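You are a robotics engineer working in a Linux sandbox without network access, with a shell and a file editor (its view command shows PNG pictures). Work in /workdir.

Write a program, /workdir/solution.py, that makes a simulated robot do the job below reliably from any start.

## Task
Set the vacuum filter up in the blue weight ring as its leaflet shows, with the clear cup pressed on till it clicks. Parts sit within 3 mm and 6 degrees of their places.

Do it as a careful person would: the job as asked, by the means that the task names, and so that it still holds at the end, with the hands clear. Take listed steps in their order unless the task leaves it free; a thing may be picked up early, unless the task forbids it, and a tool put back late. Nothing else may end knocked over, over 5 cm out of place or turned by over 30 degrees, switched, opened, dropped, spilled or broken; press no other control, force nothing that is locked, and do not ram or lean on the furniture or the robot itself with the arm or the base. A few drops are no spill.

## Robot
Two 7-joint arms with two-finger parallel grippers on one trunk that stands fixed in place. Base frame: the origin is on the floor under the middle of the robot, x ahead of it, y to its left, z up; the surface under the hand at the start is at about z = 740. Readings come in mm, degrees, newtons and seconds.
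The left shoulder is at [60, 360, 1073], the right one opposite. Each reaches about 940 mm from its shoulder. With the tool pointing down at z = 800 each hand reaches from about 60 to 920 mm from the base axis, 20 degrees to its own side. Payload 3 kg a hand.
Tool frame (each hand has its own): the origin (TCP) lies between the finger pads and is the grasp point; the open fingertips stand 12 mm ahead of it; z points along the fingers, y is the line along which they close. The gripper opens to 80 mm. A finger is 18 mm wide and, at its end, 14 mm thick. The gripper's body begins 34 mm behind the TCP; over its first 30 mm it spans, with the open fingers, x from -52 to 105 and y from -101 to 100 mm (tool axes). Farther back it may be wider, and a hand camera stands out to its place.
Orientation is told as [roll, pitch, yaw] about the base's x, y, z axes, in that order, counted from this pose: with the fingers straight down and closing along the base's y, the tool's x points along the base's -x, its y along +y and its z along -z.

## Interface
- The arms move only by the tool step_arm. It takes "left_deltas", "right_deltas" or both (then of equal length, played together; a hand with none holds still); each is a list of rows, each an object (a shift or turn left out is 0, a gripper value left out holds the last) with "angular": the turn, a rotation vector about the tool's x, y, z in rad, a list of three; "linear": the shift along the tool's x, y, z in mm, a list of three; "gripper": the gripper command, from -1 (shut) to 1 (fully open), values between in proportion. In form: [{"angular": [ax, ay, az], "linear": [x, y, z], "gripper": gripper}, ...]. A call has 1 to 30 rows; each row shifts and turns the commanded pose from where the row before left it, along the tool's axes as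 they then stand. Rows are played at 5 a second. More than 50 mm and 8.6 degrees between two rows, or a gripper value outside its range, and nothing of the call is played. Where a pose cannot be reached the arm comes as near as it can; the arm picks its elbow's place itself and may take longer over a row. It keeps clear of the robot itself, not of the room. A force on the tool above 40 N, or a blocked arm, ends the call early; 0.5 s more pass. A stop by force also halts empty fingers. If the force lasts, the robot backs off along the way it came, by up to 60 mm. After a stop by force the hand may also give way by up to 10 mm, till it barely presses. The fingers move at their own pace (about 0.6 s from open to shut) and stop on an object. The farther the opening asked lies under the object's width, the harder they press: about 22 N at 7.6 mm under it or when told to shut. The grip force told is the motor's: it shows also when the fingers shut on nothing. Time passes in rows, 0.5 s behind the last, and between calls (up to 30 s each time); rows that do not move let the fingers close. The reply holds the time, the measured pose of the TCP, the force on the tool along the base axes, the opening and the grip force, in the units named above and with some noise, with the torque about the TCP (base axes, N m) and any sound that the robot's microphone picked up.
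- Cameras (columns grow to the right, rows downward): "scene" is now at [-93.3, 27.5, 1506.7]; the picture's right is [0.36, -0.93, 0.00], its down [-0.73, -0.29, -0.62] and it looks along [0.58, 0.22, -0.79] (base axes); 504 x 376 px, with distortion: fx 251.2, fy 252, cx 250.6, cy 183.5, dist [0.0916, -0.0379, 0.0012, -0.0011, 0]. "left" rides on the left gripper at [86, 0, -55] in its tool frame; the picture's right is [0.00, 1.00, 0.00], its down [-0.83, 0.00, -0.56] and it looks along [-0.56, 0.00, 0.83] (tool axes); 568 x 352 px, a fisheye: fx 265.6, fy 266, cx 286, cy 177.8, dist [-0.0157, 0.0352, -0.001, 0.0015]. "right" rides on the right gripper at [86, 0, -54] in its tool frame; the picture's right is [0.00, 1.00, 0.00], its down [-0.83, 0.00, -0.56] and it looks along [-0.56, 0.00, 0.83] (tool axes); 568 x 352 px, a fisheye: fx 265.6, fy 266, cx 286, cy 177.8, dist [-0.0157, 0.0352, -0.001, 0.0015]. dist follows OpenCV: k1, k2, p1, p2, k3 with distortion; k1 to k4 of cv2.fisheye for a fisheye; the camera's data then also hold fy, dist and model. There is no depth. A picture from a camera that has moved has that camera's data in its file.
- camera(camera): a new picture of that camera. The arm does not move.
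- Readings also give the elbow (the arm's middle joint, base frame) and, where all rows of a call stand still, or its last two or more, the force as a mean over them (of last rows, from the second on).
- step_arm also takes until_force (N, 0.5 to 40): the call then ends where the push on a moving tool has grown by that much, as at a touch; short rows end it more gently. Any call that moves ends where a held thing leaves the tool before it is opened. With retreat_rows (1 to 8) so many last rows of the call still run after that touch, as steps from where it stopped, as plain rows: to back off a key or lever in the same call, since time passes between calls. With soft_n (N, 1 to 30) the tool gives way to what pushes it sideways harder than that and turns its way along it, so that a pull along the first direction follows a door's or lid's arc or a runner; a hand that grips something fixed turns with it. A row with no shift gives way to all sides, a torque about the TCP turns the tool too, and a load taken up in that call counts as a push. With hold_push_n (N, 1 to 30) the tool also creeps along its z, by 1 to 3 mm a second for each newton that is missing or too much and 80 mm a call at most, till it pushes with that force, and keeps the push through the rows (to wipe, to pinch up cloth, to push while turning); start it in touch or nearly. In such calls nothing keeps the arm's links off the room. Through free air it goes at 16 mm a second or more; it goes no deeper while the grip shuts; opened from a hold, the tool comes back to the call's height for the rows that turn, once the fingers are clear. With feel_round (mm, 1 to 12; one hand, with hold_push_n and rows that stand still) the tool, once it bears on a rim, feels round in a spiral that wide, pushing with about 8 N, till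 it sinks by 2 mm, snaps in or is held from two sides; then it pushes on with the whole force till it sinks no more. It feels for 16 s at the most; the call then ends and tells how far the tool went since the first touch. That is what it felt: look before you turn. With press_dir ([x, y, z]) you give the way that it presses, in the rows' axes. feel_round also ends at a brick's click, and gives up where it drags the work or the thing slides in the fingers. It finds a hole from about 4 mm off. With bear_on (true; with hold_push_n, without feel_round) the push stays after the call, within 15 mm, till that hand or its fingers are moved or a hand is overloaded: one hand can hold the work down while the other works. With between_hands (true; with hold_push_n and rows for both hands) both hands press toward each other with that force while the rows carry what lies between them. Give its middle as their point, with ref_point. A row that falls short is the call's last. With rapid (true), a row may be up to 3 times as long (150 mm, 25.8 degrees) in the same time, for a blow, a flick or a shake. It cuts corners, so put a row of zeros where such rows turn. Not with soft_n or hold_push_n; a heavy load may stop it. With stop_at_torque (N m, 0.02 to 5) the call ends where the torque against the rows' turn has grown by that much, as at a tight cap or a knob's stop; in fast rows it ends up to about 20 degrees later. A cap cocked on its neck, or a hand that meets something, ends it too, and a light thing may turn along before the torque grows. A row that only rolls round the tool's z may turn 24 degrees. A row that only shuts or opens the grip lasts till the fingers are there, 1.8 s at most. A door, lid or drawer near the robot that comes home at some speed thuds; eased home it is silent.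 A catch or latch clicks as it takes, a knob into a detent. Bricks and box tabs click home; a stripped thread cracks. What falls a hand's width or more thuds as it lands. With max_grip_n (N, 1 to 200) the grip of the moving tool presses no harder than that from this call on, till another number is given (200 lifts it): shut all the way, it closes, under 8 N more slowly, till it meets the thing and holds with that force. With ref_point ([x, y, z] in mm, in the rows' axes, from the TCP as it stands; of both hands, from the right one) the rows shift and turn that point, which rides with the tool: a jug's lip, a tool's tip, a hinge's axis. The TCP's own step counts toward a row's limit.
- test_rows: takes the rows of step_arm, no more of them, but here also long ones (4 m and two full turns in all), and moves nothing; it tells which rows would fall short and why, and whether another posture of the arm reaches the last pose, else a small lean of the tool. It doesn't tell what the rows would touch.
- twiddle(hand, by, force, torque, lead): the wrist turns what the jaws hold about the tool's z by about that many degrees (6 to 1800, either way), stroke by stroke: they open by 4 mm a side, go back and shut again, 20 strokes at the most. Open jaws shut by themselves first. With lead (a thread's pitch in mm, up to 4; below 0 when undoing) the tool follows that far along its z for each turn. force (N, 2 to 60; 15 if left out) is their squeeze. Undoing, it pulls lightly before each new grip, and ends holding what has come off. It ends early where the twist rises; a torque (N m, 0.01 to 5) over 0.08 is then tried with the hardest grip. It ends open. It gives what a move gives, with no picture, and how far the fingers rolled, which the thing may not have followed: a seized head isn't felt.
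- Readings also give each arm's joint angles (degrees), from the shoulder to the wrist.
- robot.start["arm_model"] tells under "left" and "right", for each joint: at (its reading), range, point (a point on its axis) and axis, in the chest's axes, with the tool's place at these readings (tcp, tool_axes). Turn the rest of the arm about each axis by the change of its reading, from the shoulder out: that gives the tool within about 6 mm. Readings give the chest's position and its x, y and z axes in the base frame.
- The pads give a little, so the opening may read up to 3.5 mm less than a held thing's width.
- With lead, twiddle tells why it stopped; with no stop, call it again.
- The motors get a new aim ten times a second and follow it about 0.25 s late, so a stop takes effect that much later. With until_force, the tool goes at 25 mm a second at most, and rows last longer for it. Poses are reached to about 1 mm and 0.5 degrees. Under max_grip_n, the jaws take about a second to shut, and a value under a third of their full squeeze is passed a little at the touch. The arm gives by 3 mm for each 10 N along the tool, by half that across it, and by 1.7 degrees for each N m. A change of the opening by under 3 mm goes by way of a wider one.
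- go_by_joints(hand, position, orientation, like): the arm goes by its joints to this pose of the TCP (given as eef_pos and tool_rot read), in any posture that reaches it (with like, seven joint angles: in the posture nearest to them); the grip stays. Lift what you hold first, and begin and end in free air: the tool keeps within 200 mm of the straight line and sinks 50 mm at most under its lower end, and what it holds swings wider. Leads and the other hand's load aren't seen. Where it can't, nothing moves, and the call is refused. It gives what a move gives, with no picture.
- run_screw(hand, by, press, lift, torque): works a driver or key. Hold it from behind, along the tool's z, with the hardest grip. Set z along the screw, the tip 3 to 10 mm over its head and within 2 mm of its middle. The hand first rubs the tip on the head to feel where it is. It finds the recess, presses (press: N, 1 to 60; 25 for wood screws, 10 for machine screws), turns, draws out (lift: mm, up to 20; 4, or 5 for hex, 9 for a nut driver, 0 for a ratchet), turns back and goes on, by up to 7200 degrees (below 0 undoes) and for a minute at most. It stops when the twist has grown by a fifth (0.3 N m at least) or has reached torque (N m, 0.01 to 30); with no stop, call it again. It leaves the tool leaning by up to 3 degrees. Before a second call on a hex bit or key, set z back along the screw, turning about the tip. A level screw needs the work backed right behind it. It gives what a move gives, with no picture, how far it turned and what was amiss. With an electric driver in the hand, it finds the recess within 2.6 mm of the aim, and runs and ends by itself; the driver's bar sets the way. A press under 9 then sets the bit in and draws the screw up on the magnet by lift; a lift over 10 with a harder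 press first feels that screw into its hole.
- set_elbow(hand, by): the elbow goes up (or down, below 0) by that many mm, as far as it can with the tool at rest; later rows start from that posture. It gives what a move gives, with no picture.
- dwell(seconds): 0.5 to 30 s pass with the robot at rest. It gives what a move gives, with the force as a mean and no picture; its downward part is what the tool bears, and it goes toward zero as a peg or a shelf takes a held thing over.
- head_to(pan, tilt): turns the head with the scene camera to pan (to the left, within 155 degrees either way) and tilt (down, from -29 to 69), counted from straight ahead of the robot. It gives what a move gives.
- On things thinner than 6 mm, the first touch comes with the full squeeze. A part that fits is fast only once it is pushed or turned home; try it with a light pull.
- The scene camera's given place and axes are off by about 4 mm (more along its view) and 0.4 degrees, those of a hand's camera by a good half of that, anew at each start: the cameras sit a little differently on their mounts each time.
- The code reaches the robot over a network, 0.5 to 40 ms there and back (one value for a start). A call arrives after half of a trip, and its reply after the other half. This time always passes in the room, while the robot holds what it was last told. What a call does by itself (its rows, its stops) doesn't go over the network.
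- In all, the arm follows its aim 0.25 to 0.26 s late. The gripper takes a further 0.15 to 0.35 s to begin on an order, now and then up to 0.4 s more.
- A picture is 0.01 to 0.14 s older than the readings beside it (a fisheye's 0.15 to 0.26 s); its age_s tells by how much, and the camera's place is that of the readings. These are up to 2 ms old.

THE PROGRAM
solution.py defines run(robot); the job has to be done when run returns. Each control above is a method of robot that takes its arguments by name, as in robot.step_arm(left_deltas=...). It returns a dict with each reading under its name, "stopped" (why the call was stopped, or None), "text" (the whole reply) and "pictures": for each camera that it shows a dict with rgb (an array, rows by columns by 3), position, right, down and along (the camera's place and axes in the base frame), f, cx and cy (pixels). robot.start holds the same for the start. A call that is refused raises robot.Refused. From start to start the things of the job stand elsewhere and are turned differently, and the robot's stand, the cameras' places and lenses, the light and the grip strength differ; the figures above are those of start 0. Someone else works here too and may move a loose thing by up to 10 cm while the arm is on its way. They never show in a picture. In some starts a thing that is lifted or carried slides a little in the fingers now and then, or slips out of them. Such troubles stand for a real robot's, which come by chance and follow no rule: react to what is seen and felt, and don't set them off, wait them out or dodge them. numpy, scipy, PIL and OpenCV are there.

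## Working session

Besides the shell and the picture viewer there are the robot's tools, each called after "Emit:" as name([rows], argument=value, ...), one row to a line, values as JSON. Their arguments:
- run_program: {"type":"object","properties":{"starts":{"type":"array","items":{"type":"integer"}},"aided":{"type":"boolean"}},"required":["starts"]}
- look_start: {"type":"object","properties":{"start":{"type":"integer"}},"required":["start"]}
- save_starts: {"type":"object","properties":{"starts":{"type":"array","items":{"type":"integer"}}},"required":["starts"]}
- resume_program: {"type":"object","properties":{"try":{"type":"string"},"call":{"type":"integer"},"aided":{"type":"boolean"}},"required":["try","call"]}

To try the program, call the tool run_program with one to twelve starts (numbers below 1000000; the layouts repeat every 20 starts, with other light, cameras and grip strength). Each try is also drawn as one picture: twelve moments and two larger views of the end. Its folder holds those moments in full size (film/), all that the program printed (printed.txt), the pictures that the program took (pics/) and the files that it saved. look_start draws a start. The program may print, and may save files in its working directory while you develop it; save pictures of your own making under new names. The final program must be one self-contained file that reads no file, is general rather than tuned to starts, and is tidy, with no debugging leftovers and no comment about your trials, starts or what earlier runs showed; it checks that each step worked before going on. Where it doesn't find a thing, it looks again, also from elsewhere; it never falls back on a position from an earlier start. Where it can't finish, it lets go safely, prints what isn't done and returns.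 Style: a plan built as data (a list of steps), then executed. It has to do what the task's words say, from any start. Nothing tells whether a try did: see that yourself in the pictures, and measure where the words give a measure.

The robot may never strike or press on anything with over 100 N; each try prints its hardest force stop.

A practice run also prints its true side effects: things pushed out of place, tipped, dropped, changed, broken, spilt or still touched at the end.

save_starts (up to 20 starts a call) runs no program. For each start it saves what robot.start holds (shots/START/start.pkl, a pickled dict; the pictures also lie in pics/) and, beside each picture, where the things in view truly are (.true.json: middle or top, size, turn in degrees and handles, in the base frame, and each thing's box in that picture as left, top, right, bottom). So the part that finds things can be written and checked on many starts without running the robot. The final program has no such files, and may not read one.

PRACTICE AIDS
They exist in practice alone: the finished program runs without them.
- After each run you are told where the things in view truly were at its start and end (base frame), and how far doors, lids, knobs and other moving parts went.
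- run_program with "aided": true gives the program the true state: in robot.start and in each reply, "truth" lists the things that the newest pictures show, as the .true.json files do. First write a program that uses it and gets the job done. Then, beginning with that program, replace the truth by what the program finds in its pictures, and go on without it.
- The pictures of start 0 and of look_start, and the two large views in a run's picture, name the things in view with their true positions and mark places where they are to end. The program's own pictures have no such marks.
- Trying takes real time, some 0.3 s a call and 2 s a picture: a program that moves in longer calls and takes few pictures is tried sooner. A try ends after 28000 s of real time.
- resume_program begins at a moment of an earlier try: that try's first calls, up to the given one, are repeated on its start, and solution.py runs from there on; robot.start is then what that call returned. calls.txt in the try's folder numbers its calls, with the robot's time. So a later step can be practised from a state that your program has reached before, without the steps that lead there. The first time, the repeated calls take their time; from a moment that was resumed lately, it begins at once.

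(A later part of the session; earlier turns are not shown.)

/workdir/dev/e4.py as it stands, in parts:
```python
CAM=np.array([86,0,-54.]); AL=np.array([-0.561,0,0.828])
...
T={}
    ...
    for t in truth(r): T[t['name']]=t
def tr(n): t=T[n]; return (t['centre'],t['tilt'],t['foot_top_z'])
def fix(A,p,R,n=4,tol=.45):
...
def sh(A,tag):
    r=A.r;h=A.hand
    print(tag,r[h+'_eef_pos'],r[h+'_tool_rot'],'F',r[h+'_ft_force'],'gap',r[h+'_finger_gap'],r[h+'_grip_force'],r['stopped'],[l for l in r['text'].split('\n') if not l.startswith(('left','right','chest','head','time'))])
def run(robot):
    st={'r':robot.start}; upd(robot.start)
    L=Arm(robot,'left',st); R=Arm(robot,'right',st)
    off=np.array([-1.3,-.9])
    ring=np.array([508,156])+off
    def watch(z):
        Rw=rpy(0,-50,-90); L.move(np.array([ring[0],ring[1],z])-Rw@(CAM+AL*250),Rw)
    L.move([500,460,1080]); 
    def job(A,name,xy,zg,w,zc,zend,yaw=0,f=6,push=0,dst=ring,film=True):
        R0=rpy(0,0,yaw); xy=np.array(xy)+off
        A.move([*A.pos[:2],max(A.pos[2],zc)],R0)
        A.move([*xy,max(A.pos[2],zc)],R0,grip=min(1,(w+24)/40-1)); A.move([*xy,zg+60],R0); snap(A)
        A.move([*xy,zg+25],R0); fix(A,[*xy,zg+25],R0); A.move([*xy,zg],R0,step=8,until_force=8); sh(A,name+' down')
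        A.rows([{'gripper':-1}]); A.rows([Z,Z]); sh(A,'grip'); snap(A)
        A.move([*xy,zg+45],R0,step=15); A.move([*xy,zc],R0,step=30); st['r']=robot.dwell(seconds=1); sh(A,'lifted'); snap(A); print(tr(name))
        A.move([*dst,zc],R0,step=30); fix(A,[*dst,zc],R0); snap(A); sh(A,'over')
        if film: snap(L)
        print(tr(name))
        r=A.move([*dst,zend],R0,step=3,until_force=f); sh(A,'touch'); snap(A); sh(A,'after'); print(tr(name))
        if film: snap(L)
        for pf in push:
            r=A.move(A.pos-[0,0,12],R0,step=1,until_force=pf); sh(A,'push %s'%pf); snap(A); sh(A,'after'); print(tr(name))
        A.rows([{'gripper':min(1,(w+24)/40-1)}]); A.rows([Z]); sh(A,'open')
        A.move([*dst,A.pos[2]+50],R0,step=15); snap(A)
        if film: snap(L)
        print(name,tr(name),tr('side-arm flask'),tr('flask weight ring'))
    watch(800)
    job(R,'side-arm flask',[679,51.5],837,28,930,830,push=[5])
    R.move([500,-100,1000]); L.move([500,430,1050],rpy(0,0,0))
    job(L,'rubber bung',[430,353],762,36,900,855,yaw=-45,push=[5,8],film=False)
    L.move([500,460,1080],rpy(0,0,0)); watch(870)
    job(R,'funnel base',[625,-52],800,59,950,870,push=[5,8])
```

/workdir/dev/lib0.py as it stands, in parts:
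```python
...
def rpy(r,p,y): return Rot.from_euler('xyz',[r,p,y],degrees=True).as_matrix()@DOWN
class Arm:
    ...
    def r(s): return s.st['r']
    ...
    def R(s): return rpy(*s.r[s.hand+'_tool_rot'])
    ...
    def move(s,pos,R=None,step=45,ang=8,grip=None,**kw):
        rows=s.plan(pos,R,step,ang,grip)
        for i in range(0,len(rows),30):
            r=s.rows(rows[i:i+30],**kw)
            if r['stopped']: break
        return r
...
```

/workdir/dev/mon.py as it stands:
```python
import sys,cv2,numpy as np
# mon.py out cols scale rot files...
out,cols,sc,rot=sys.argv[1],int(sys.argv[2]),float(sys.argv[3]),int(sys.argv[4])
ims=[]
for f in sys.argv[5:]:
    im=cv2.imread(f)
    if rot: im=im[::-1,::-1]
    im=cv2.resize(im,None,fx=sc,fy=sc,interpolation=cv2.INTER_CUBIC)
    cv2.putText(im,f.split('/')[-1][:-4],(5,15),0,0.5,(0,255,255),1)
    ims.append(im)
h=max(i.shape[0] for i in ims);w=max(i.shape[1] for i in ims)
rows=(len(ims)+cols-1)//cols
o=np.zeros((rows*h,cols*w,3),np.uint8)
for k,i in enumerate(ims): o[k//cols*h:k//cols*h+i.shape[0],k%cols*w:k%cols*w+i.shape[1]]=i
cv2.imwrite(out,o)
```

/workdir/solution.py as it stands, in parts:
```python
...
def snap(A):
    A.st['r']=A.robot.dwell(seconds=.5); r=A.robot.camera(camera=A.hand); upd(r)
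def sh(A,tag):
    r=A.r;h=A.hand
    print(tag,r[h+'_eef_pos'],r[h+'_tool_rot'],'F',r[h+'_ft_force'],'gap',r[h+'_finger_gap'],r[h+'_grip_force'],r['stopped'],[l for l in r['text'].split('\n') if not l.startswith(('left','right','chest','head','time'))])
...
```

Emit:
run_program(starts=[0], aided=true)

```text
start 0: the program ran to its end; ended at 147 s after 139 calls; force stops 0; side effects: none; picture: runs/006_start0/film.png
truly, at the start (base frame, mm): flask weight ring middle [508.0, 156.0, 753.0], turned -25.0 degrees; side-arm flask middle [679.0, 49.0, 792.0], turned -92.0 degrees; rubber bung middle [430.0, 353.0, 751.0], turned -78.0 degrees; funnel base middle [625.0, -52.0, 776.0], turned -91.0 degrees; sieve plate middle [547.0, -50.0, 792.0], turned -91.0 degrees; filter disc middle [472.0, -48.0, 793.0], turned -91.0 degrees; funnel lid middle [366.0, 199.0, 753.0], turned 107.0 degrees; funnel cup middle [653.0, 155.0, 774.0], turned 59.0 degrees; exhaust poppet middle [526.0, 430.0, 757.0], turned -90.0 degrees; funnel stand middle [547.0, -50.0, 765.0], turned -91.0 degrees; exhaust cap middle [430.0, 560.0, 755.0], turned -90.0 degrees; pump vane middle [575.0, 430.0, 771.0], turned -90.0 degrees; drive coupling middle [495.0, 540.0, 750.0], turned -90.0 degrees; pump vane middle [622.0, 430.0, 771.0], turned -90.0 degrees; rotor stand middle [600.0, 430.0, 753.0], turned -90.0 degrees; brass thumb nut middle [495.0, 605.0, 748.0], turned -90.0 degrees
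truly, at the end (base frame, mm): flask weight ring middle [508.0, 156.0, 753.0], turned -25.0 degrees; side-arm flask middle [507.0, 153.0, 800.0], turned -92.0 degrees; rubber bung middle [508.0, 155.0, 849.0], turned -79.0 degrees; funnel base middle [508.0, 155.0, 861.0], turned -98.0 degrees; sieve plate middle [547.0, -50.0, 792.0], turned -92.0 degrees; filter disc middle [472.0, -48.0, 793.0], turned -92.0 degrees; funnel lid middle [366.0, 199.0, 753.0], turned 107.0 degrees; funnel cup middle [653.0, 155.0, 774.0], turned 59.0 degrees; exhaust poppet middle [526.0, 430.0, 757.0], turned -90.0 degrees; pump vane middle [575.0, 430.0, 771.0], turned -90.0 degrees; pump vane middle [622.0, 430.0, 771.0], turned -90.0 degrees; rotor stand middle [600.0, 430.0, 753.0], turned -90.0 degrees; slotted rotor middle [674.0, 430.0, 782.0], turned -90.0 degrees; funnel stand middle [547.0, -51.0, 765.0], turned -92.0 degrees; drive coupling middle [495.0, 540.0, 750.0], turned -90.0 degrees; exhaust cap middle [430.0, 560.0, 755.0], turned -90.0 degrees
)
open [506.6, 155.0, 860.7] [-0.1, -0.1, -45.0] F [0.1, -0.5, -0.4] gap 60.7 0.1 None []
rubber bung ([507.0, 155.0, 849.0], 0, [838.0, 861.0]) ([507.0, 153.0, 800.0], 0, [748.0, 852.0]) ([508.0, 156.0, 753.0], 0, [740.0, 766.0])
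funnel base down [623.7, -54.1, 798.7] [-0.1, 0.4, 0.1] F [-0.1, -0.1, 0.6] gap 80.1 0.1 None []
grip [623.8, -53.8, 799.0] [-0.1, 0.4, 0.1] F [-0.6, 0.2, -0.1] gap 57.7 21.4 None []
lifted [624.6, -52.3, 950.1] [0.0, 0.0, -0.4] F [-0.2, -1.3, 0.3] gap 57.6 20.7 None []
([626.0, -52.0, 927.0], 1, [896.0, 957.0])
over [506.3, 155.0, 950.2] [0.0, 0.0, 0.0] F [-0.1, 0.1, -0.5] gap 57.6 21.0 None []
([507.0, 155.0, 927.0], 1, [896.0, 957.0])
touch [506.4, 154.6, 884.4] [-0.1, 0.0, 0.0] F [0.0, -0.6, -0.4] gap 57.6 21.1 stopped in row 24 (right hand): the force on the tool changed by as much as was asked; the commanded pose now lies on the row's line, as far along as the tool got ["stopped in row 24 (right hand): the force on the tool changed by as much as was asked; the commanded pose now lies on the row's line, as far along as the tool got"]
after [506.4, 154.6, 884.4] [0.0, 0.0, 0.0] F [0.1, 0.6, 1.1] gap 57.6 21.7 None []
([508.0, 155.0, 861.0], 1, [831.0, 892.0])
push 5 [506.6, 154.7, 884.4] [0.0, 0.0, 0.0] F [-0.2, 0.0, 0.1] gap 57.6 21.6 stopped in row 4 (right hand): the force on the tool changed by as much as was asked; the commanded pose now lies on the row's line, as far along as the tool got ["stopped in row 4 (right hand): the force on the tool changed by as much as was asked; the commanded pose now lies on the row's line, as far along as the tool got"]
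after [506.6, 154.7, 884.4] [0.0, 0.0, 0.0] F [-0.5, -0.9, 1.0] gap 57.6 21.6 None []
([508.0, 155.0, 861.0], 1, [831.0, 892.0])
push 8 [506.9, 154.9, 884.4] [0.0, 0.0, 0.0] F [0.3, 0.1, 1.4] gap 57.6 20.8 stopped in row 5 (right hand): the force on the tool changed by as much as was asked; the commanded pose now lies on the row's line, as far along as the tool got ["stopped in row 5 (right hand): the force on the tool changed by as much as was asked; the commanded pose now lies on the row's line, as far along as the tool got"]
after [507.0, 155.0, 884.5] [0.0, 0.0, 0.0] F [0.1, -0.6, 0.1] gap 57.6 21.1 None []
([508.0, 155.0, 861.0], 1, [831.0, 892.0])
open [507.0, 155.0, 884.5] [0.0, 0.0, 0.0] F [0.0, 0.6, 0.6] gap 79.9 0.1 None []
funnel base ([508.0, 155.0, 861.0], 0, [831.0, 891.0]) ([507.0, 153.0, 800.0], 0, [748.0, 852.0]) ([508.0, 156.0, 753.0], 0, [740.0, 766.0])
```

```bash
cd /workdir; cat runs/006_start0/printed.txt; ls runs/006_start0/pics/*.png | xargs -n1 basename | tr '\n' ' '; tail -1 runs/006_start0/calls.txt;  python3 dev/mon.py out/a.png 4 .8 1 $(ls runs/006_start0/pics/*.png | tail -n +4)
```

```text
side-arm flask down [678.3, 50.7, 837.4] [0.0, 0.0, 0.0] F [-0.2, 0.0, 0.5] gap 52.1 0.1 None []
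grip [678.3, 50.7, 837.3] [0.0, 0.0, 0.0] F [0.5, 0.0, 0.2] gap 29.3 22.0 None []
lifted [677.2, 51.2, 930.8] [0.0, 0.0, 0.0] F [0.2, 0.1, -0.7] gap 29.3 22.1 None []
([678.0, 49.0, 886.0], 0, [833.0, 938.0])
over [506.3, 155.1, 931.3] [0.0, 0.0, 0.1] F [0.8, -0.4, -0.8] gap 29.3 21.9 None []
([507.0, 152.0, 886.0], 0, [834.0, 938.0])
touch [506.8, 155.3, 845.4] [0.0, 0.0, 0.0] F [0.1, 0.2, 0.4] gap 29.3 22.3 stopped in row 30 (right hand): the force on the tool changed by as much as was asked; the commanded pose now lies on the row's line, as far along as the tool got ["stopped in row 30 (right hand): the force on the tool changed by as much as was asked; the commanded pose now lies on the row's line, as far along as the tool got"]
after [506.8, 155.3, 845.4] [0.0, 0.0, 0.0] F [0.4, 0.8, -0.6] gap 29.3 21.7 None []
([508.0, 153.0, 800.0], 0, [748.0, 852.0])
push 5 [506.8, 155.3, 845.4] [0.0, 0.0, 0.0] F [-1.3, -0.6, -0.4] gap 29.3 22.9 stopped in row 5 (right hand): the force on the tool changed by as much as was asked; the commanded pose now lies on the row's line, as far along as the tool got ["stopped in row 5 (right hand): the force on the tool changed by as much as was asked; the commanded pose now lies on the row's line, as far along as the tool got"]
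after [506.8, 155.3, 845.4] [0.0, 0.0, 0.0] F [-0.5, -0.5, 0.9] gap 29.3 22.4 None []
([508.0, 153.0, 800.0], 0, [748.0, 852.0])
open [506.8, 155.3, 845.4] [0.0, 0.0, 0.0] F [1.5, 0.1, -0.3] gap 52.1 0.0 None []
side-arm flask ([508.0, 153.0, 800.0], 0, [748.0, 852.0]) ([508.0, 153.0, 800.0], 0, [748.0, 852.0]) ([508.0, 156.0, 753.0], 0, [740.0, 766.0])
rubber bung down [428.6, 351.7, 762.6] [-0.1, -0.2, -44.7] F [1.0, 0.3, 0.0] gap 60.1 0.1 None []
grip [428.8, 351.8, 762.7] [0.0, -0.3, -44.7] F [-0.5, 0.4, 0.1] gap 35.3 22.0 None []
lifted [428.7, 352.1, 899.7] [0.0, 0.0, -44.9] F [0.2, -0.4, 0.3] gap 35.3 21.6 None []
([428.0, 352.0, 889.0], 0, [877.0, 901.0])
over [506.3, 155.0, 899.4] [0.0, 0.0, -44.9] F [-0.4, -0.7, -0.5] gap 35.3 22.2 None []
([506.0, 155.0, 889.0], 0, [877.0, 900.0])
touch [507.2, 154.8, 860.4] [0.0, 0.0, -45.4] F [0.6, -0.2, 1.3] gap 35.3 22.2 stopped in row 15 (left hand): the force on the tool changed by as much as was asked; the commanded pose now lies on the row's line, as far along as the tool got ["stopped in row 15 (left hand): the force on the tool changed by as much as was asked; the commanded pose now lies on the row's line, as far along as the tool got"]
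after [506.6, 154.5, 860.7] [0.1, 0.0, -45.4] F [0.8, 0.5, 1.0] gap 35.3 21.9 None []
([506.0, 155.0, 850.0], 0, [838.0, 861.0])
push 5 [507.0, 154.7, 860.3] [0.0, 0.0, -45.4] F [0.3, -0.1, 0.3] gap 35.3 22.2 stopped in row 5 (left hand): the force on the tool changed by as much as was asked; the commanded pose now lies on the row's line, as far along as the tool got ["stopped in row 5 (left hand): the force on the tool changed by as much as was asked; the commanded pose now lies on the row's line, as far along as the tool got"]
after [506.8, 155.8, 860.6] [0.0, -0.1, -45.4] F [-0.2, -0.9, 0.6] gap 35.3 21.3 None []
([507.0, 156.0, 850.0], 0, [838.0, 861.0])
push 8 [506.7, 155.0, 860.4] [0.3, -0.2, -45.3] F [1.0, 0.0, 0.4] gap 35.3 22.3 stopped in row 5 (left hand): the force on the tool changed by as much as was asked; the commanded pose now lies on the row's line, as far along as the tool got ["stopped in row 5 (left hand): the force on the tool changed by as much as was asked; the commanded pose now lies on the row's line, as far along as the tool got"]
after [506.3, 155.0, 860.8] [-0.1, 0.0, -45.3] F [1.0, 0.0, 0.9] gap 35.3 22.4 None []
([506.0, 155.0, 850.0], 0, [838.0, 862.0])
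open [506.6, 155.0, 860.7] [-0.1, -0.1, -45.0] F [0.1, -0.5, -0.4] gap 60.7 0.1 None []
rubber bung ([507.0, 155.0, 849.0], 0, [838.0, 861.0]) ([507.0, 153.0, 800.0], 0, [748.0, 852.0]) ([508.0, 156.0, 753.0], 0, [740.0, 766.0])
funnel base down [623.7, -54.1, 798.7] [-0.1, 0.4, 0.1] F [-0.1, -0.1, 0.6] gap 80.1 0.1 None []
grip [623.8, -53.8, 799.0] [-0.1, 0.4, 0.1] F [-0.6, 0.2, -0.1] gap 57.7 21.4 None []
lifted [624.6, -52.3, 950.1] [0.0, 0.0, -0.4] F [-0.2, -1.3, 0.3] gap 57.6 20.7 None []
([626.0, -52.0, 927.0], 1, [896.0, 957.0])
over [506.3, 155.0, 950.2] [0.0, 0.0, 0.0] F [-0.1, 0.1, -0.5] gap 57.6 21.0 None []
([507.0, 155.0, 927.0], 1, [896.0, 957.0])
touch [506.4, 154.6, 884.4] [-0.1, 0.0, 0.0] F [0.0, -0.6, -0.4] gap 57.6 21.1 stopped in row 24 (right hand): the force on the tool changed by as much as was asked; the commanded pose now lies on the row's line, as far along as the tool got ["stopped in row 24 (right hand): the force on the tool changed by as much as was asked; the commanded pose now lies on the row's line, as far along as the tool got"]
after [506.4, 154.6, 884.4] [0.0, 0.0, 0.0] F [0.1, 0.6, 1.1] gap 57.6 21.7 None []
([508.0, 155.0, 861.0], 1, [831.0, 892.0])
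push 5 [506.6, 154.7, 884.4] [0.0, 0.0, 0.0] F [-0.2, 0.0, 0.1] gap 57.6 21.6 stopped in row 4 (right hand): the force on the tool changed by as much as was asked; the commanded pose now lies on the row's line, as far along as the tool got ["stopped in row 4 (right hand): the force on the tool changed by as much as was asked; the commanded pose now lies on the row's line, as far along as the tool got"]
after [506.6, 154.7, 884.4] [0.0, 0.0, 0.0] F [-0.5, -0.9, 1.0] gap 57.6 21.6 None []
([508.0, 155.0, 861.0], 1, [831.0, 892.0])
push 8 [506.9, 154.9, 884.4] [0.0, 0.0, 0.0] F [0.3, 0.1, 1.4] gap 57.6 20.8 stopped in row 5 (right hand): the force on the tool changed by as much as was asked; the commanded pose now lies on the row's line, as far along as the tool got ["stopped in row 5 (right hand): the force on the tool changed by as much as was asked; the commanded pose now lies on the row's line, as far along as the tool got"]
after [507.0, 155.0, 884.5] [0.0, 0.0, 0.0] F [0.1, -0.6, 0.1] gap 57.6 21.1 None []
([508.0, 155.0, 861.0], 1, [831.0, 892.0])
open [507.0, 155.0, 884.5] [0.0, 0.0, 0.0] F [0.0, 0.6, 0.6] gap 79.9 0.1 None []
funnel base ([508.0, 155.0, 861.0], 0, [831.0, 891.0]) ([507.0, 153.0, 800.0], 0, [748.0, 852.0]) ([508.0, 156.0, 753.0], 0, [740.0, 766.0])
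000_left.png 000_right.png 000_scene.png 009_right.png 021_right.png 027_right.png 032_right.png 034_left.png 038_right.png 040_left.png 043_right.png 049_right.png 051_left.png 060_left.png 076_left.png 082_left.png 092_left.png 095_left.png 099_left.png 102_left.png 108_left.png 116_right.png 127_right.png 133_right.png 139_right.png 142_left.png 145_right.png 148_left.png 151_right.png 154_right.png 160_right.png 162_left.png 139 146.6 s camera
```

```bash
cd /workdir; P=runs/006_start0/pics; python3 dev/mon.py out/a.png 3 1.1 1 $P/{021_right,032_right,034_left,049_right,076_left,092_left,108_left,127_right,139_right,142_left,160_right,162_left}.png
```

```text
(no output)
```

View /workdir/out/a.png

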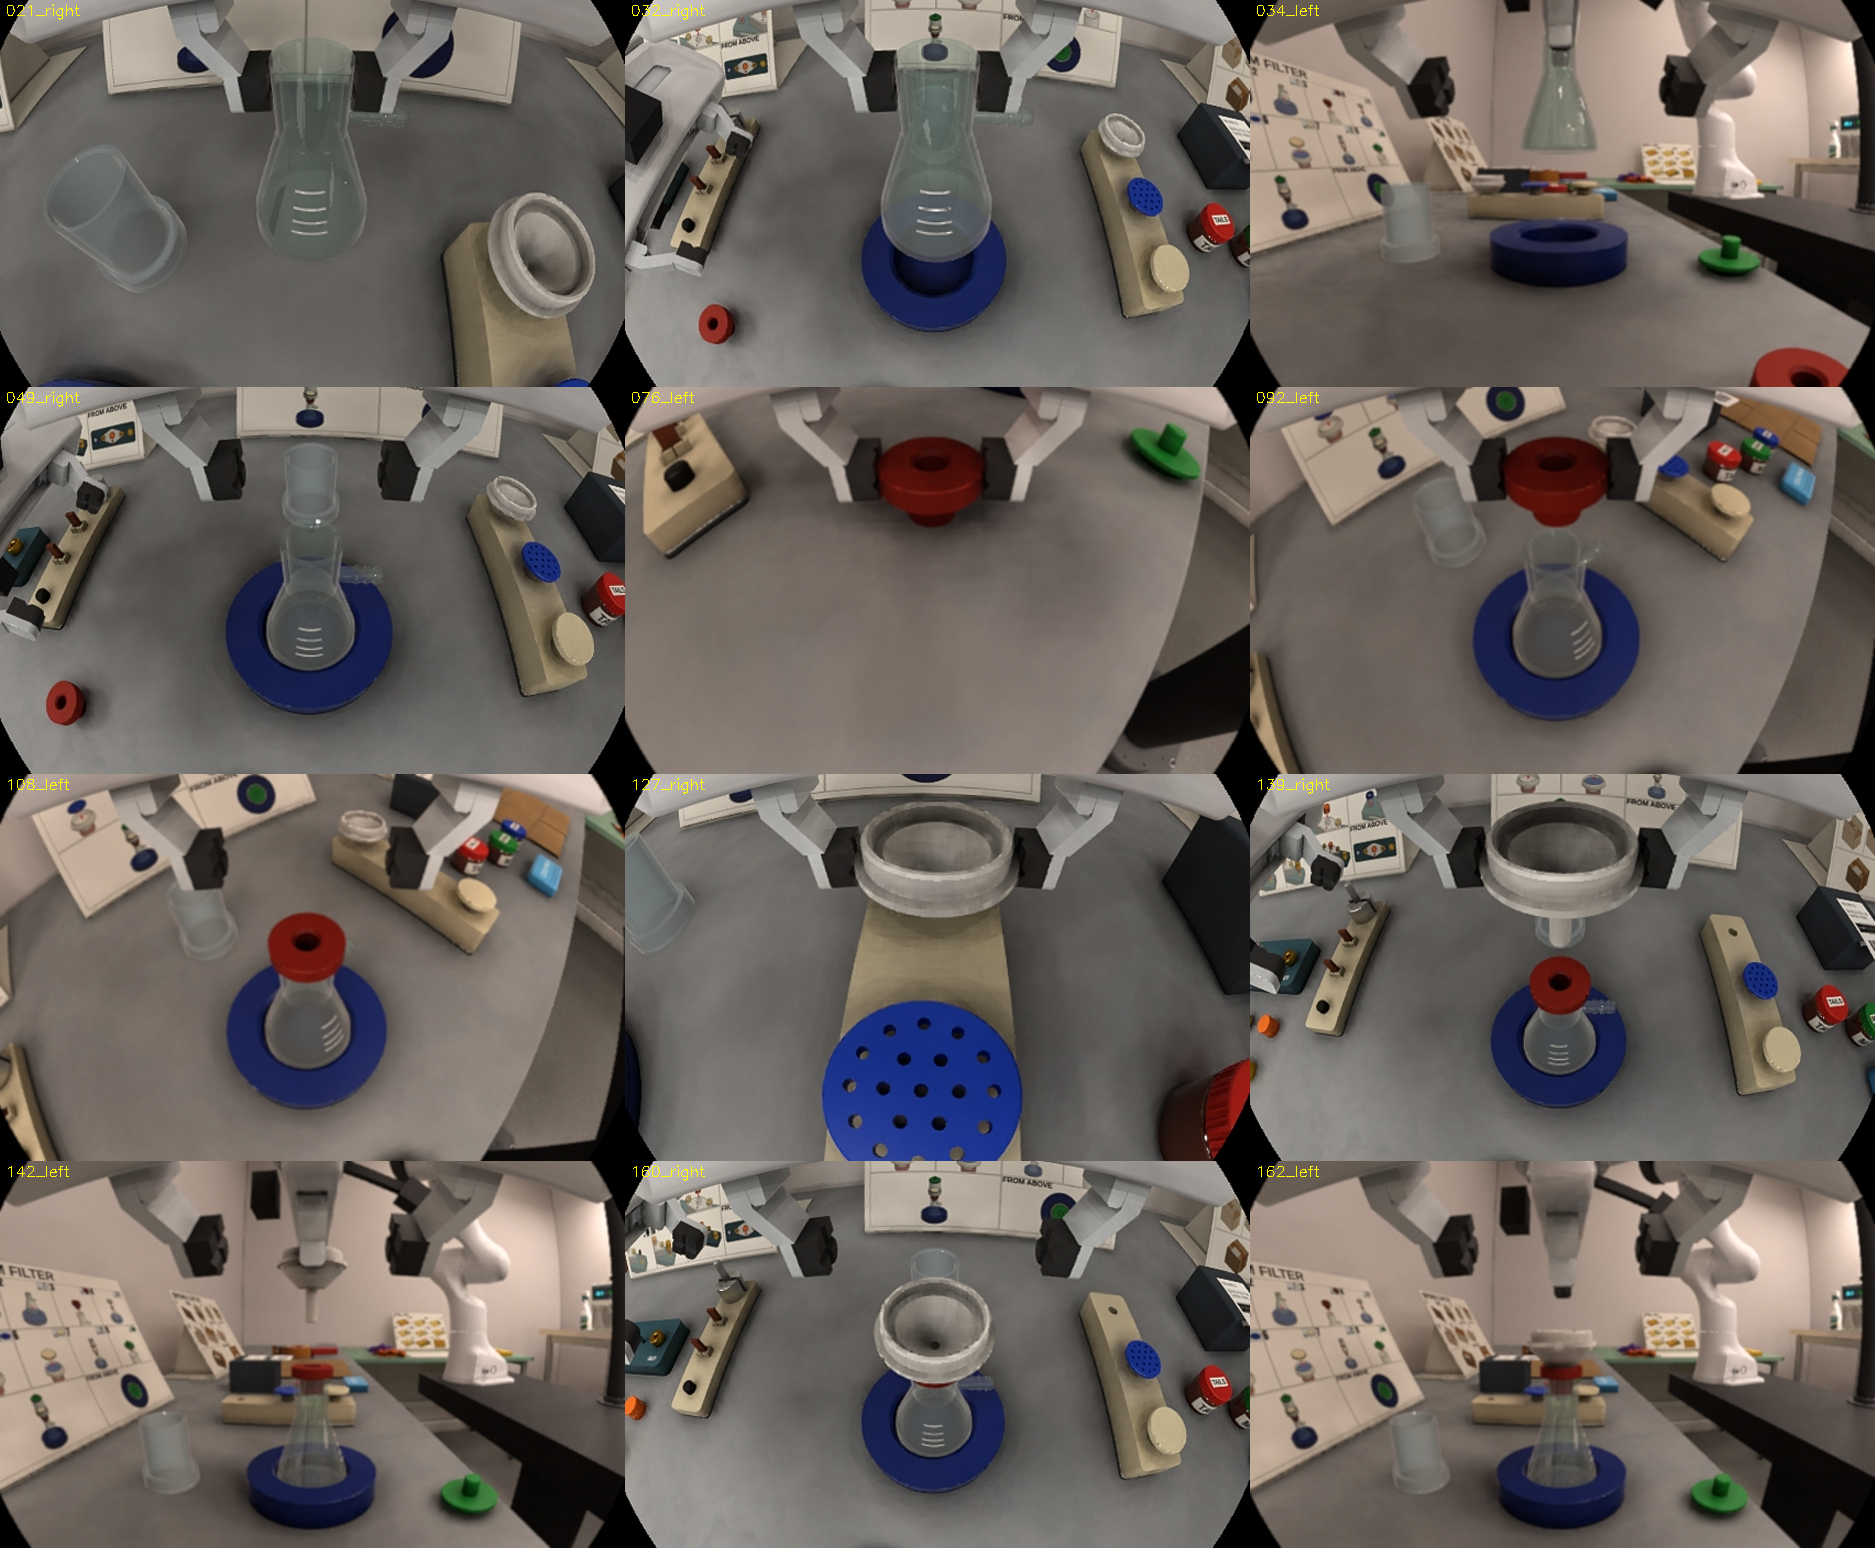

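```bash
cd /workdir; python3 - <<'E'
s=open('dev/e4.py').read()
i=s.index("    L.move([500,460,1080]); \n"); s=s.replace("    L.move([500,460,1080]); \n","")
s=s[:s.index("    watch(800)")]
s=s.replace("print(name,tr(name),tr('side-arm flask'),tr('flask weight ring'))","print(name,tr(name),tr('side-arm flask'),tr('funnel base'))")
s=s.replace("r['stopped'],[l for l in r['text'].split('\\n') if not l.startswith(('left','right','chest','head','time'))])","[l[:60] for l in r['text'].split('\\n') if not l.startswith(('left','right','chest','head','time'))])")
s=s.replace("def tr(n): t=T[n]; return (t['centre'],t['tilt'],t['foot_top_z'])","def tr(n): t=T.get(n); return t and (t['centre'],t['tilt'],t['foot_top_z'])")
s+='''    Rw=rpy(0,-45,-90); L.move(np.array([ring[0],ring[1],895])-Rw@(CAM+AL*220),Rw)
    job(R,'sieve plate',[547,-50],801.5,44,930,890,f=3,push=[])
    job(R,'filter disc',[472,-48],802,44,930,890,f=3,push=[])
    L.move([500,460,1080],rpy(0,0,0));Rw=rpy(0,-45,-90); R.move([500,-50,1000]); L.move(np.array([ring[0],ring[1],895])-Rw@(CAM+AL*260),Rw)
    job(R,'funnel cup',[653,155],790,48,980,915,f=4,push=[8,12,16,20,25])
'''
open('dev/e5.py','w').write(s)
E
cat dev/lib0.py dev/e5.py > solution.py
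```

```text
(no output)
```

Emit:
resume_program(try="006_start0", call=139, aided=true)

```text
start 0: the program ran to its end; ended at 295 s after 145 calls; force stops 0; side effects: none; picture: runs/007_start0/film.png
truly, at the start (base frame, mm): flask weight ring middle [508.0, 156.0, 753.0], turned -25.0 degrees; side-arm flask middle [679.0, 49.0, 792.0], turned -92.0 degrees; rubber bung middle [430.0, 353.0, 751.0], turned -78.0 degrees; funnel base middle [625.0, -52.0, 776.0], turned -91.0 degrees; sieve plate middle [547.0, -50.0, 792.0], turned -91.0 degrees; filter disc middle [472.0, -48.0, 793.0], turned -91.0 degrees; funnel lid middle [366.0, 199.0, 753.0], turned 107.0 degrees; funnel cup middle [653.0, 155.0, 774.0], turned 59.0 degrees; exhaust poppet middle [526.0, 430.0, 757.0], turned -90.0 degrees; funnel stand middle [547.0, -50.0, 765.0], turned -91.0 degrees; exhaust cap middle [430.0, 560.0, 755.0], turned -90.0 degrees; pump vane middle [575.0, 430.0, 771.0], turned -90.0 degrees; drive coupling middle [495.0, 540.0, 750.0], turned -90.0 degrees; pump vane middle [622.0, 430.0, 771.0], turned -90.0 degrees; rotor stand middle [600.0, 430.0, 753.0], turned -90.0 degrees; brass thumb nut middle [495.0, 605.0, 748.0], turned -90.0 degrees
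truly, at the end (base frame, mm): flask weight ring middle [508.0, 156.0, 753.0], turned -25.0 degrees; side-arm flask middle [507.0, 154.0, 800.0], turned -92.0 degrees; rubber bung middle [507.0, 156.0, 849.0], turned -76.0 degrees; funnel base middle [508.0, 156.0, 861.0], turned -96.0 degrees; sieve plate middle [508.0, 156.0, 886.0], turned -93.0 degrees; filter disc middle [508.0, 156.0, 891.0], turned -92.0 degrees; funnel lid middle [366.0, 199.0, 753.0], turned 107.0 degrees; funnel cup middle [508.0, 156.0, 916.0], turned 59.0 degrees; exhaust poppet middle [526.0, 430.0, 757.0], turned -90.0 degrees; pump vane middle [575.0, 430.0, 771.0], turned -90.0 degrees; pump vane middle [622.0, 430.0, 771.0], turned -90.0 degrees; rotor stand middle [600.0, 430.0, 753.0], turned -90.0 degrees; slotted rotor middle [674.0, 430.0, 782.0], turned -90.0 degrees; funnel stand middle [547.0, -51.0, 765.0], turned -92.0 degrees; drive coupling middle [495.0, 540.0, 750.0], turned -90.0 degrees; exhaust cap middle [430.0, 560.0, 755.0], turned -90.0 degrees
, 0.0] gap 42.4 22.1 []
([508.0, 156.0, 894.0], 0, [891.0, 898.0])
open [506.8, 155.7, 903.3] [0.0, 0.0, 0.4] F [-0.1, 0.0, -0.6] gap 67.8 0.0 []
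filter disc ([508.0, 155.0, 891.0], 0, [888.0, 894.0]) ([507.0, 153.0, 800.0], 0, [748.0, 852.0]) ([507.0, 155.0, 861.0], 0, [831.0, 891.0])
funnel cup down [652.4, 154.0, 790.8] [-0.1, 0.1, -0.1] F [0.2, 0.0, 0.3] gap 71.5 0.1 []
grip [652.2, 154.2, 790.7] [-0.1, 0.1, -0.1] F [1.0, -0.3, 0.0] gap 48.5 21.6 []
lifted [650.7, 153.4, 979.5] [0.1, -0.2, 0.4] F [0.0, -0.1, 0.2] gap 48.5 21.8 []
([651.0, 153.0, 963.0], 0, [929.0, 997.0])
over [506.6, 154.9, 979.8] [0.0, 0.2, -0.3] F [-0.7, -0.7, -0.7] gap 48.5 21.5 []
([507.0, 155.0, 963.0], 0, [929.0, 997.0])
touch [506.8, 155.6, 932.7] [0.1, 0.0, 0.1] F [-0.2, -0.3, -0.4] gap 48.5 21.6 ['heard: snap', 'stopped in row 19 (right hand): the force on the tool change']
after [506.9, 155.6, 933.0] [0.1, 0.0, 0.1] F [0.3, -0.1, -0.1] gap 48.5 22.4 []
([508.0, 156.0, 916.0], 0, [882.0, 950.0])
push 8 [506.9, 155.6, 932.6] [0.1, 0.0, 0.1] F [-0.1, -1.3, -0.5] gap 48.5 22.4 ['stopped in row 6 (right hand): the force on the tool changed']
after [506.9, 155.6, 932.6] [0.1, 0.0, 0.1] F [-0.9, 0.1, 0.7] gap 48.5 22.5 []
([508.0, 156.0, 916.0], 0, [882.0, 950.0])
push 12 [507.1, 155.7, 932.6] [-0.3, -0.2, 0.1] F [0.4, -0.9, 0.4] gap 48.5 22.1 ['stopped in row 10 (right hand): the force on the tool change']
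after [506.3, 155.4, 932.8] [-0.2, -0.3, 0.1] F [-0.8, 0.7, 0.6] gap 48.5 21.6 []
([507.0, 155.0, 916.0], 0, [882.0, 950.0])
push 16 [507.0, 155.8, 932.7] [-0.2, 0.0, 0.1] F [0.6, 0.7, 0.7] gap 48.5 21.8 ['stopped in row 11 (right hand): the force on the tool change']
after [506.9, 155.8, 932.7] [-0.2, 0.1, 0.1] F [0.3, -0.9, 0.6] gap 48.5 21.9 []
([507.0, 156.0, 916.0], 0, [882.0, 950.0])
push 20 [507.5, 155.8, 932.5] [0.0, 0.3, -0.3] F [-0.3, 0.4, -0.1] gap 47.9 21.9 ['stopped in row 12 (right hand): the force on the tool change']
after [507.1, 154.7, 932.8] [0.2, 0.2, -0.3] F [-0.2, 0.1, 0.8] gap 47.9 21.4 []
([507.0, 155.0, 916.0], 1, [882.0, 951.0])
push 25 [508.0, 155.9, 932.3] [0.3, -0.4, 0.2] F [-1.1, -1.1, 20.9] gap 47.9 21.4 []
after [508.0, 155.9, 932.3] [0.3, -0.4, 0.2] F [-1.8, -1.6, 20.9] gap 47.9 21.6 []
([508.0, 156.0, 916.0], 0, [881.0, 950.0])
open [507.9, 155.7, 932.5] [0.3, -0.4, 0.2] F [-0.2, -0.3, -1.1] gap 72.1 0.0 []
funnel cup ([508.0, 156.0, 916.0], 0, [882.0, 950.0]) ([507.0, 154.0, 800.0], 0, [748.0, 852.0]) ([508.0, 156.0, 861.0], 0, [831.0, 891.0])
```

```bash
cd /workdir; D=$(ls -d runs/007*); cat $D/printed.txt; ls $D/pics/*.png | xargs -n1 basename | tr '\n' ' '; tail -1 $D/calls.txt
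```

```text
sieve plate down [546.0, -51.3, 801.4] [0.0, 0.0, -0.1] F [0.0, -0.6, 0.4] gap 67.7 0.0 []
grip [546.2, -51.5, 800.9] [-0.1, 0.0, -0.1] F [-0.8, 0.5, -0.2] gap 42.7 21.8 []
lifted [544.8, -50.7, 930.3] [-0.1, 0.0, -0.1] F [-0.1, -0.2, 0.2] gap 42.7 22.3 []
([546.0, -51.0, 922.0], 0, [919.0, 924.0])
over [506.5, 155.0, 930.3] [0.2, -0.2, 0.3] F [0.5, -0.8, 0.2] gap 42.7 22.3 []
([507.0, 155.0, 922.0], 0, [919.0, 924.0])
touch [506.2, 156.0, 903.2] [0.2, -0.2, -0.2] F [-0.6, -0.2, -0.3] gap 42.7 22.2 ['stopped in row 11 (right hand): the force on the tool change']
after [506.6, 154.9, 903.6] [0.2, -0.2, -0.2] F [-0.6, 0.6, 0.3] gap 42.7 21.8 []
([507.0, 155.0, 895.0], 0, [893.0, 897.0])
open [506.5, 155.0, 903.6] [0.2, -0.2, -0.2] F [-0.1, -0.1, 0.3] gap 67.6 0.0 []
sieve plate ([508.0, 156.0, 886.0], 0, [884.0, 888.0]) ([507.0, 153.0, 800.0], 0, [748.0, 852.0]) ([507.0, 155.0, 861.0], 0, [831.0, 891.0])
filter disc down [470.1, -48.5, 802.3] [-0.1, 0.1, 0.4] F [0.6, 0.0, 0.6] gap 67.6 0.0 []
grip [470.3, -48.6, 801.8] [-0.1, 0.1, 0.4] F [0.1, 0.0, -0.5] gap 42.4 22.3 []
lifted [470.4, -49.1, 930.1] [0.0, 0.0, -0.1] F [-0.5, -0.7, -0.5] gap 42.4 21.9 []
([472.0, -49.0, 921.0], 0, [918.0, 924.0])
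over [507.0, 155.0, 930.3] [0.0, 0.0, -0.1] F [-0.4, 0.0, 0.6] gap 42.4 21.9 []
([509.0, 155.0, 921.0], 0, [918.0, 925.0])
touch [506.8, 155.7, 903.3] [0.0, 0.0, 0.4] F [-0.2, 0.4, 0.0] gap 42.4 22.4 ['stopped in row 11 (right hand): the force on the tool change']
after [506.8, 155.7, 903.3] [0.0, 0.0, 0.4] F [0.3, 0.1, 0.0] gap 42.4 22.1 []
([508.0, 156.0, 894.0], 0, [891.0, 898.0])
open [506.8, 155.7, 903.3] [0.0, 0.0, 0.4] F [-0.1, 0.0, -0.6] gap 67.8 0.0 []
filter disc ([508.0, 155.0, 891.0], 0, [888.0, 894.0]) ([507.0, 153.0, 800.0], 0, [748.0, 852.0]) ([507.0, 155.0, 861.0], 0, [831.0, 891.0])
funnel cup down [652.4, 154.0, 790.8] [-0.1, 0.1, -0.1] F [0.2, 0.0, 0.3] gap 71.5 0.1 []
grip [652.2, 154.2, 790.7] [-0.1, 0.1, -0.1] F [1.0, -0.3, 0.0] gap 48.5 21.6 []
lifted [650.7, 153.4, 979.5] [0.1, -0.2, 0.4] F [0.0, -0.1, 0.2] gap 48.5 21.8 []
([651.0, 153.0, 963.0], 0, [929.0, 997.0])
over [506.6, 154.9, 979.8] [0.0, 0.2, -0.3] F [-0.7, -0.7, -0.7] gap 48.5 21.5 []
([507.0, 155.0, 963.0], 0, [929.0, 997.0])
touch [506.8, 155.6, 932.7] [0.1, 0.0, 0.1] F [-0.2, -0.3, -0.4] gap 48.5 21.6 ['heard: snap', 'stopped in row 19 (right hand): the force on the tool change']
after [506.9, 155.6, 933.0] [0.1, 0.0, 0.1] F [0.3, -0.1, -0.1] gap 48.5 22.4 []
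([508.0, 156.0, 916.0], 0, [882.0, 950.0])
push 8 [506.9, 155.6, 932.6] [0.1, 0.0, 0.1] F [-0.1, -1.3, -0.5] gap 48.5 22.4 ['stopped in row 6 (right hand): the force on the tool changed']
after [506.9, 155.6, 932.6] [0.1, 0.0, 0.1] F [-0.9, 0.1, 0.7] gap 48.5 22.5 []
([508.0, 156.0, 916.0], 0, [882.0, 950.0])
push 12 [507.1, 155.7, 932.6] [-0.3, -0.2, 0.1] F [0.4, -0.9, 0.4] gap 48.5 22.1 ['stopped in row 10 (right hand): the force on the tool change']
after [506.3, 155.4, 932.8] [-0.2, -0.3, 0.1] F [-0.8, 0.7, 0.6] gap 48.5 21.6 []
([507.0, 155.0, 916.0], 0, [882.0, 950.0])
push 16 [507.0, 155.8, 932.7] [-0.2, 0.0, 0.1] F [0.6, 0.7, 0.7] gap 48.5 21.8 ['stopped in row 11 (right hand): the force on the tool change']
after [506.9, 155.8, 932.7] [-0.2, 0.1, 0.1] F [0.3, -0.9, 0.6] gap 48.5 21.9 []
([507.0, 156.0, 916.0], 0, [882.0, 950.0])
push 20 [507.5, 155.8, 932.5] [0.0, 0.3, -0.3] F [-0.3, 0.4, -0.1] gap 47.9 21.9 ['stopped in row 12 (right hand): the force on the tool change']
after [507.1, 154.7, 932.8] [0.2, 0.2, -0.3] F [-0.2, 0.1, 0.8] gap 47.9 21.4 []
([507.0, 155.0, 916.0], 1, [882.0, 951.0])
push 25 [508.0, 155.9, 932.3] [0.3, -0.4, 0.2] F [-1.1, -1.1, 20.9] gap 47.9 21.4 []
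after [508.0, 155.9, 932.3] [0.3, -0.4, 0.2] F [-1.8, -1.6, 20.9] gap 47.9 21.6 []
([508.0, 156.0, 916.0], 0, [881.0, 950.0])
open [507.9, 155.7, 932.5] [0.3, -0.4, 0.2] F [-0.2, -0.3, -1.1] gap 72.1 0.0 []
funnel cup ([508.0, 156.0, 916.0], 0, [882.0, 950.0]) ([507.0, 154.0, 800.0], 0, [748.0, 852.0]) ([508.0, 156.0, 861.0], 0, [831.0, 891.0])
163_left.png 170_right.png 182_right.png 188_right.png 192_right.png 194_left.png 198_right.png 200_left.png 205_right.png 207_left.png 213_right.png 228_right.png 233_right.png 240_right.png 242_left.png 245_right.png 247_left.png 253_right.png 255_left.png 264_right.png 276_right.png 281_right.png 290_right.png 292_left.png 295_right.png 297_left.png 300_right.png 304_right.png 307_right.png 310_right.png 313_right.png 319_right.png 321_left.png 284 295.4 s camera
```

```bash
cd /workdir; P=runs/007_start0/pics; python3 dev/mon.py out/a.png 3 1.1 1 $P/{192_right,198_right,205_right,240_right,245_right,253_right,290_right,295_right,319_right,200_left,292_left,321_left}.png
python3 - <<'E'
s=open('dev/e5.py').read()
s=s[:s.index("    Rw=rpy(0,-45,-90); L.move(np.array([ring[0],ring[1],895])")]
s+='''    R0=rpy(0,0,0)
    R.move([*ring,932],R0,step=10); R.rows([{'gripper':-1}]); R.rows([Z,Z]); sh(R,'grip')
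    for i in range(4):
        R.move(R.pos+[0,0,2],R0,step=1,until_force=6); sh(R,'pull'); snap(R); sh(R,'  '); print(tr('funnel cup'),tr('funnel base'),tr('rubber bung'),tr('side-arm flask'))
    snap(L)
    R.move(R.pos-[0,0,14],R0,step=1,until_force=6); sh(R,'back'); snap(R); print(tr('funnel cup'),tr('funnel base'),tr('rubber bung'),tr('side-arm flask'))
    R.rows([{'gripper':1}]); R.move([*ring,1020],R0,step=20)
    L.move([500,460,1080],rpy(0,0,0)); R.move([500,-200,1050]); L.move([366,199,1020],rpy(0,0,0))
    job(L,'funnel lid',[366,199],764,15,1000,960,f=4,push=[6],film=False)
'''
open('dev/e6.py','w').write(s)
E
cat dev/lib0.py dev/e6.py > solution.py
```

```text
(no output)
```

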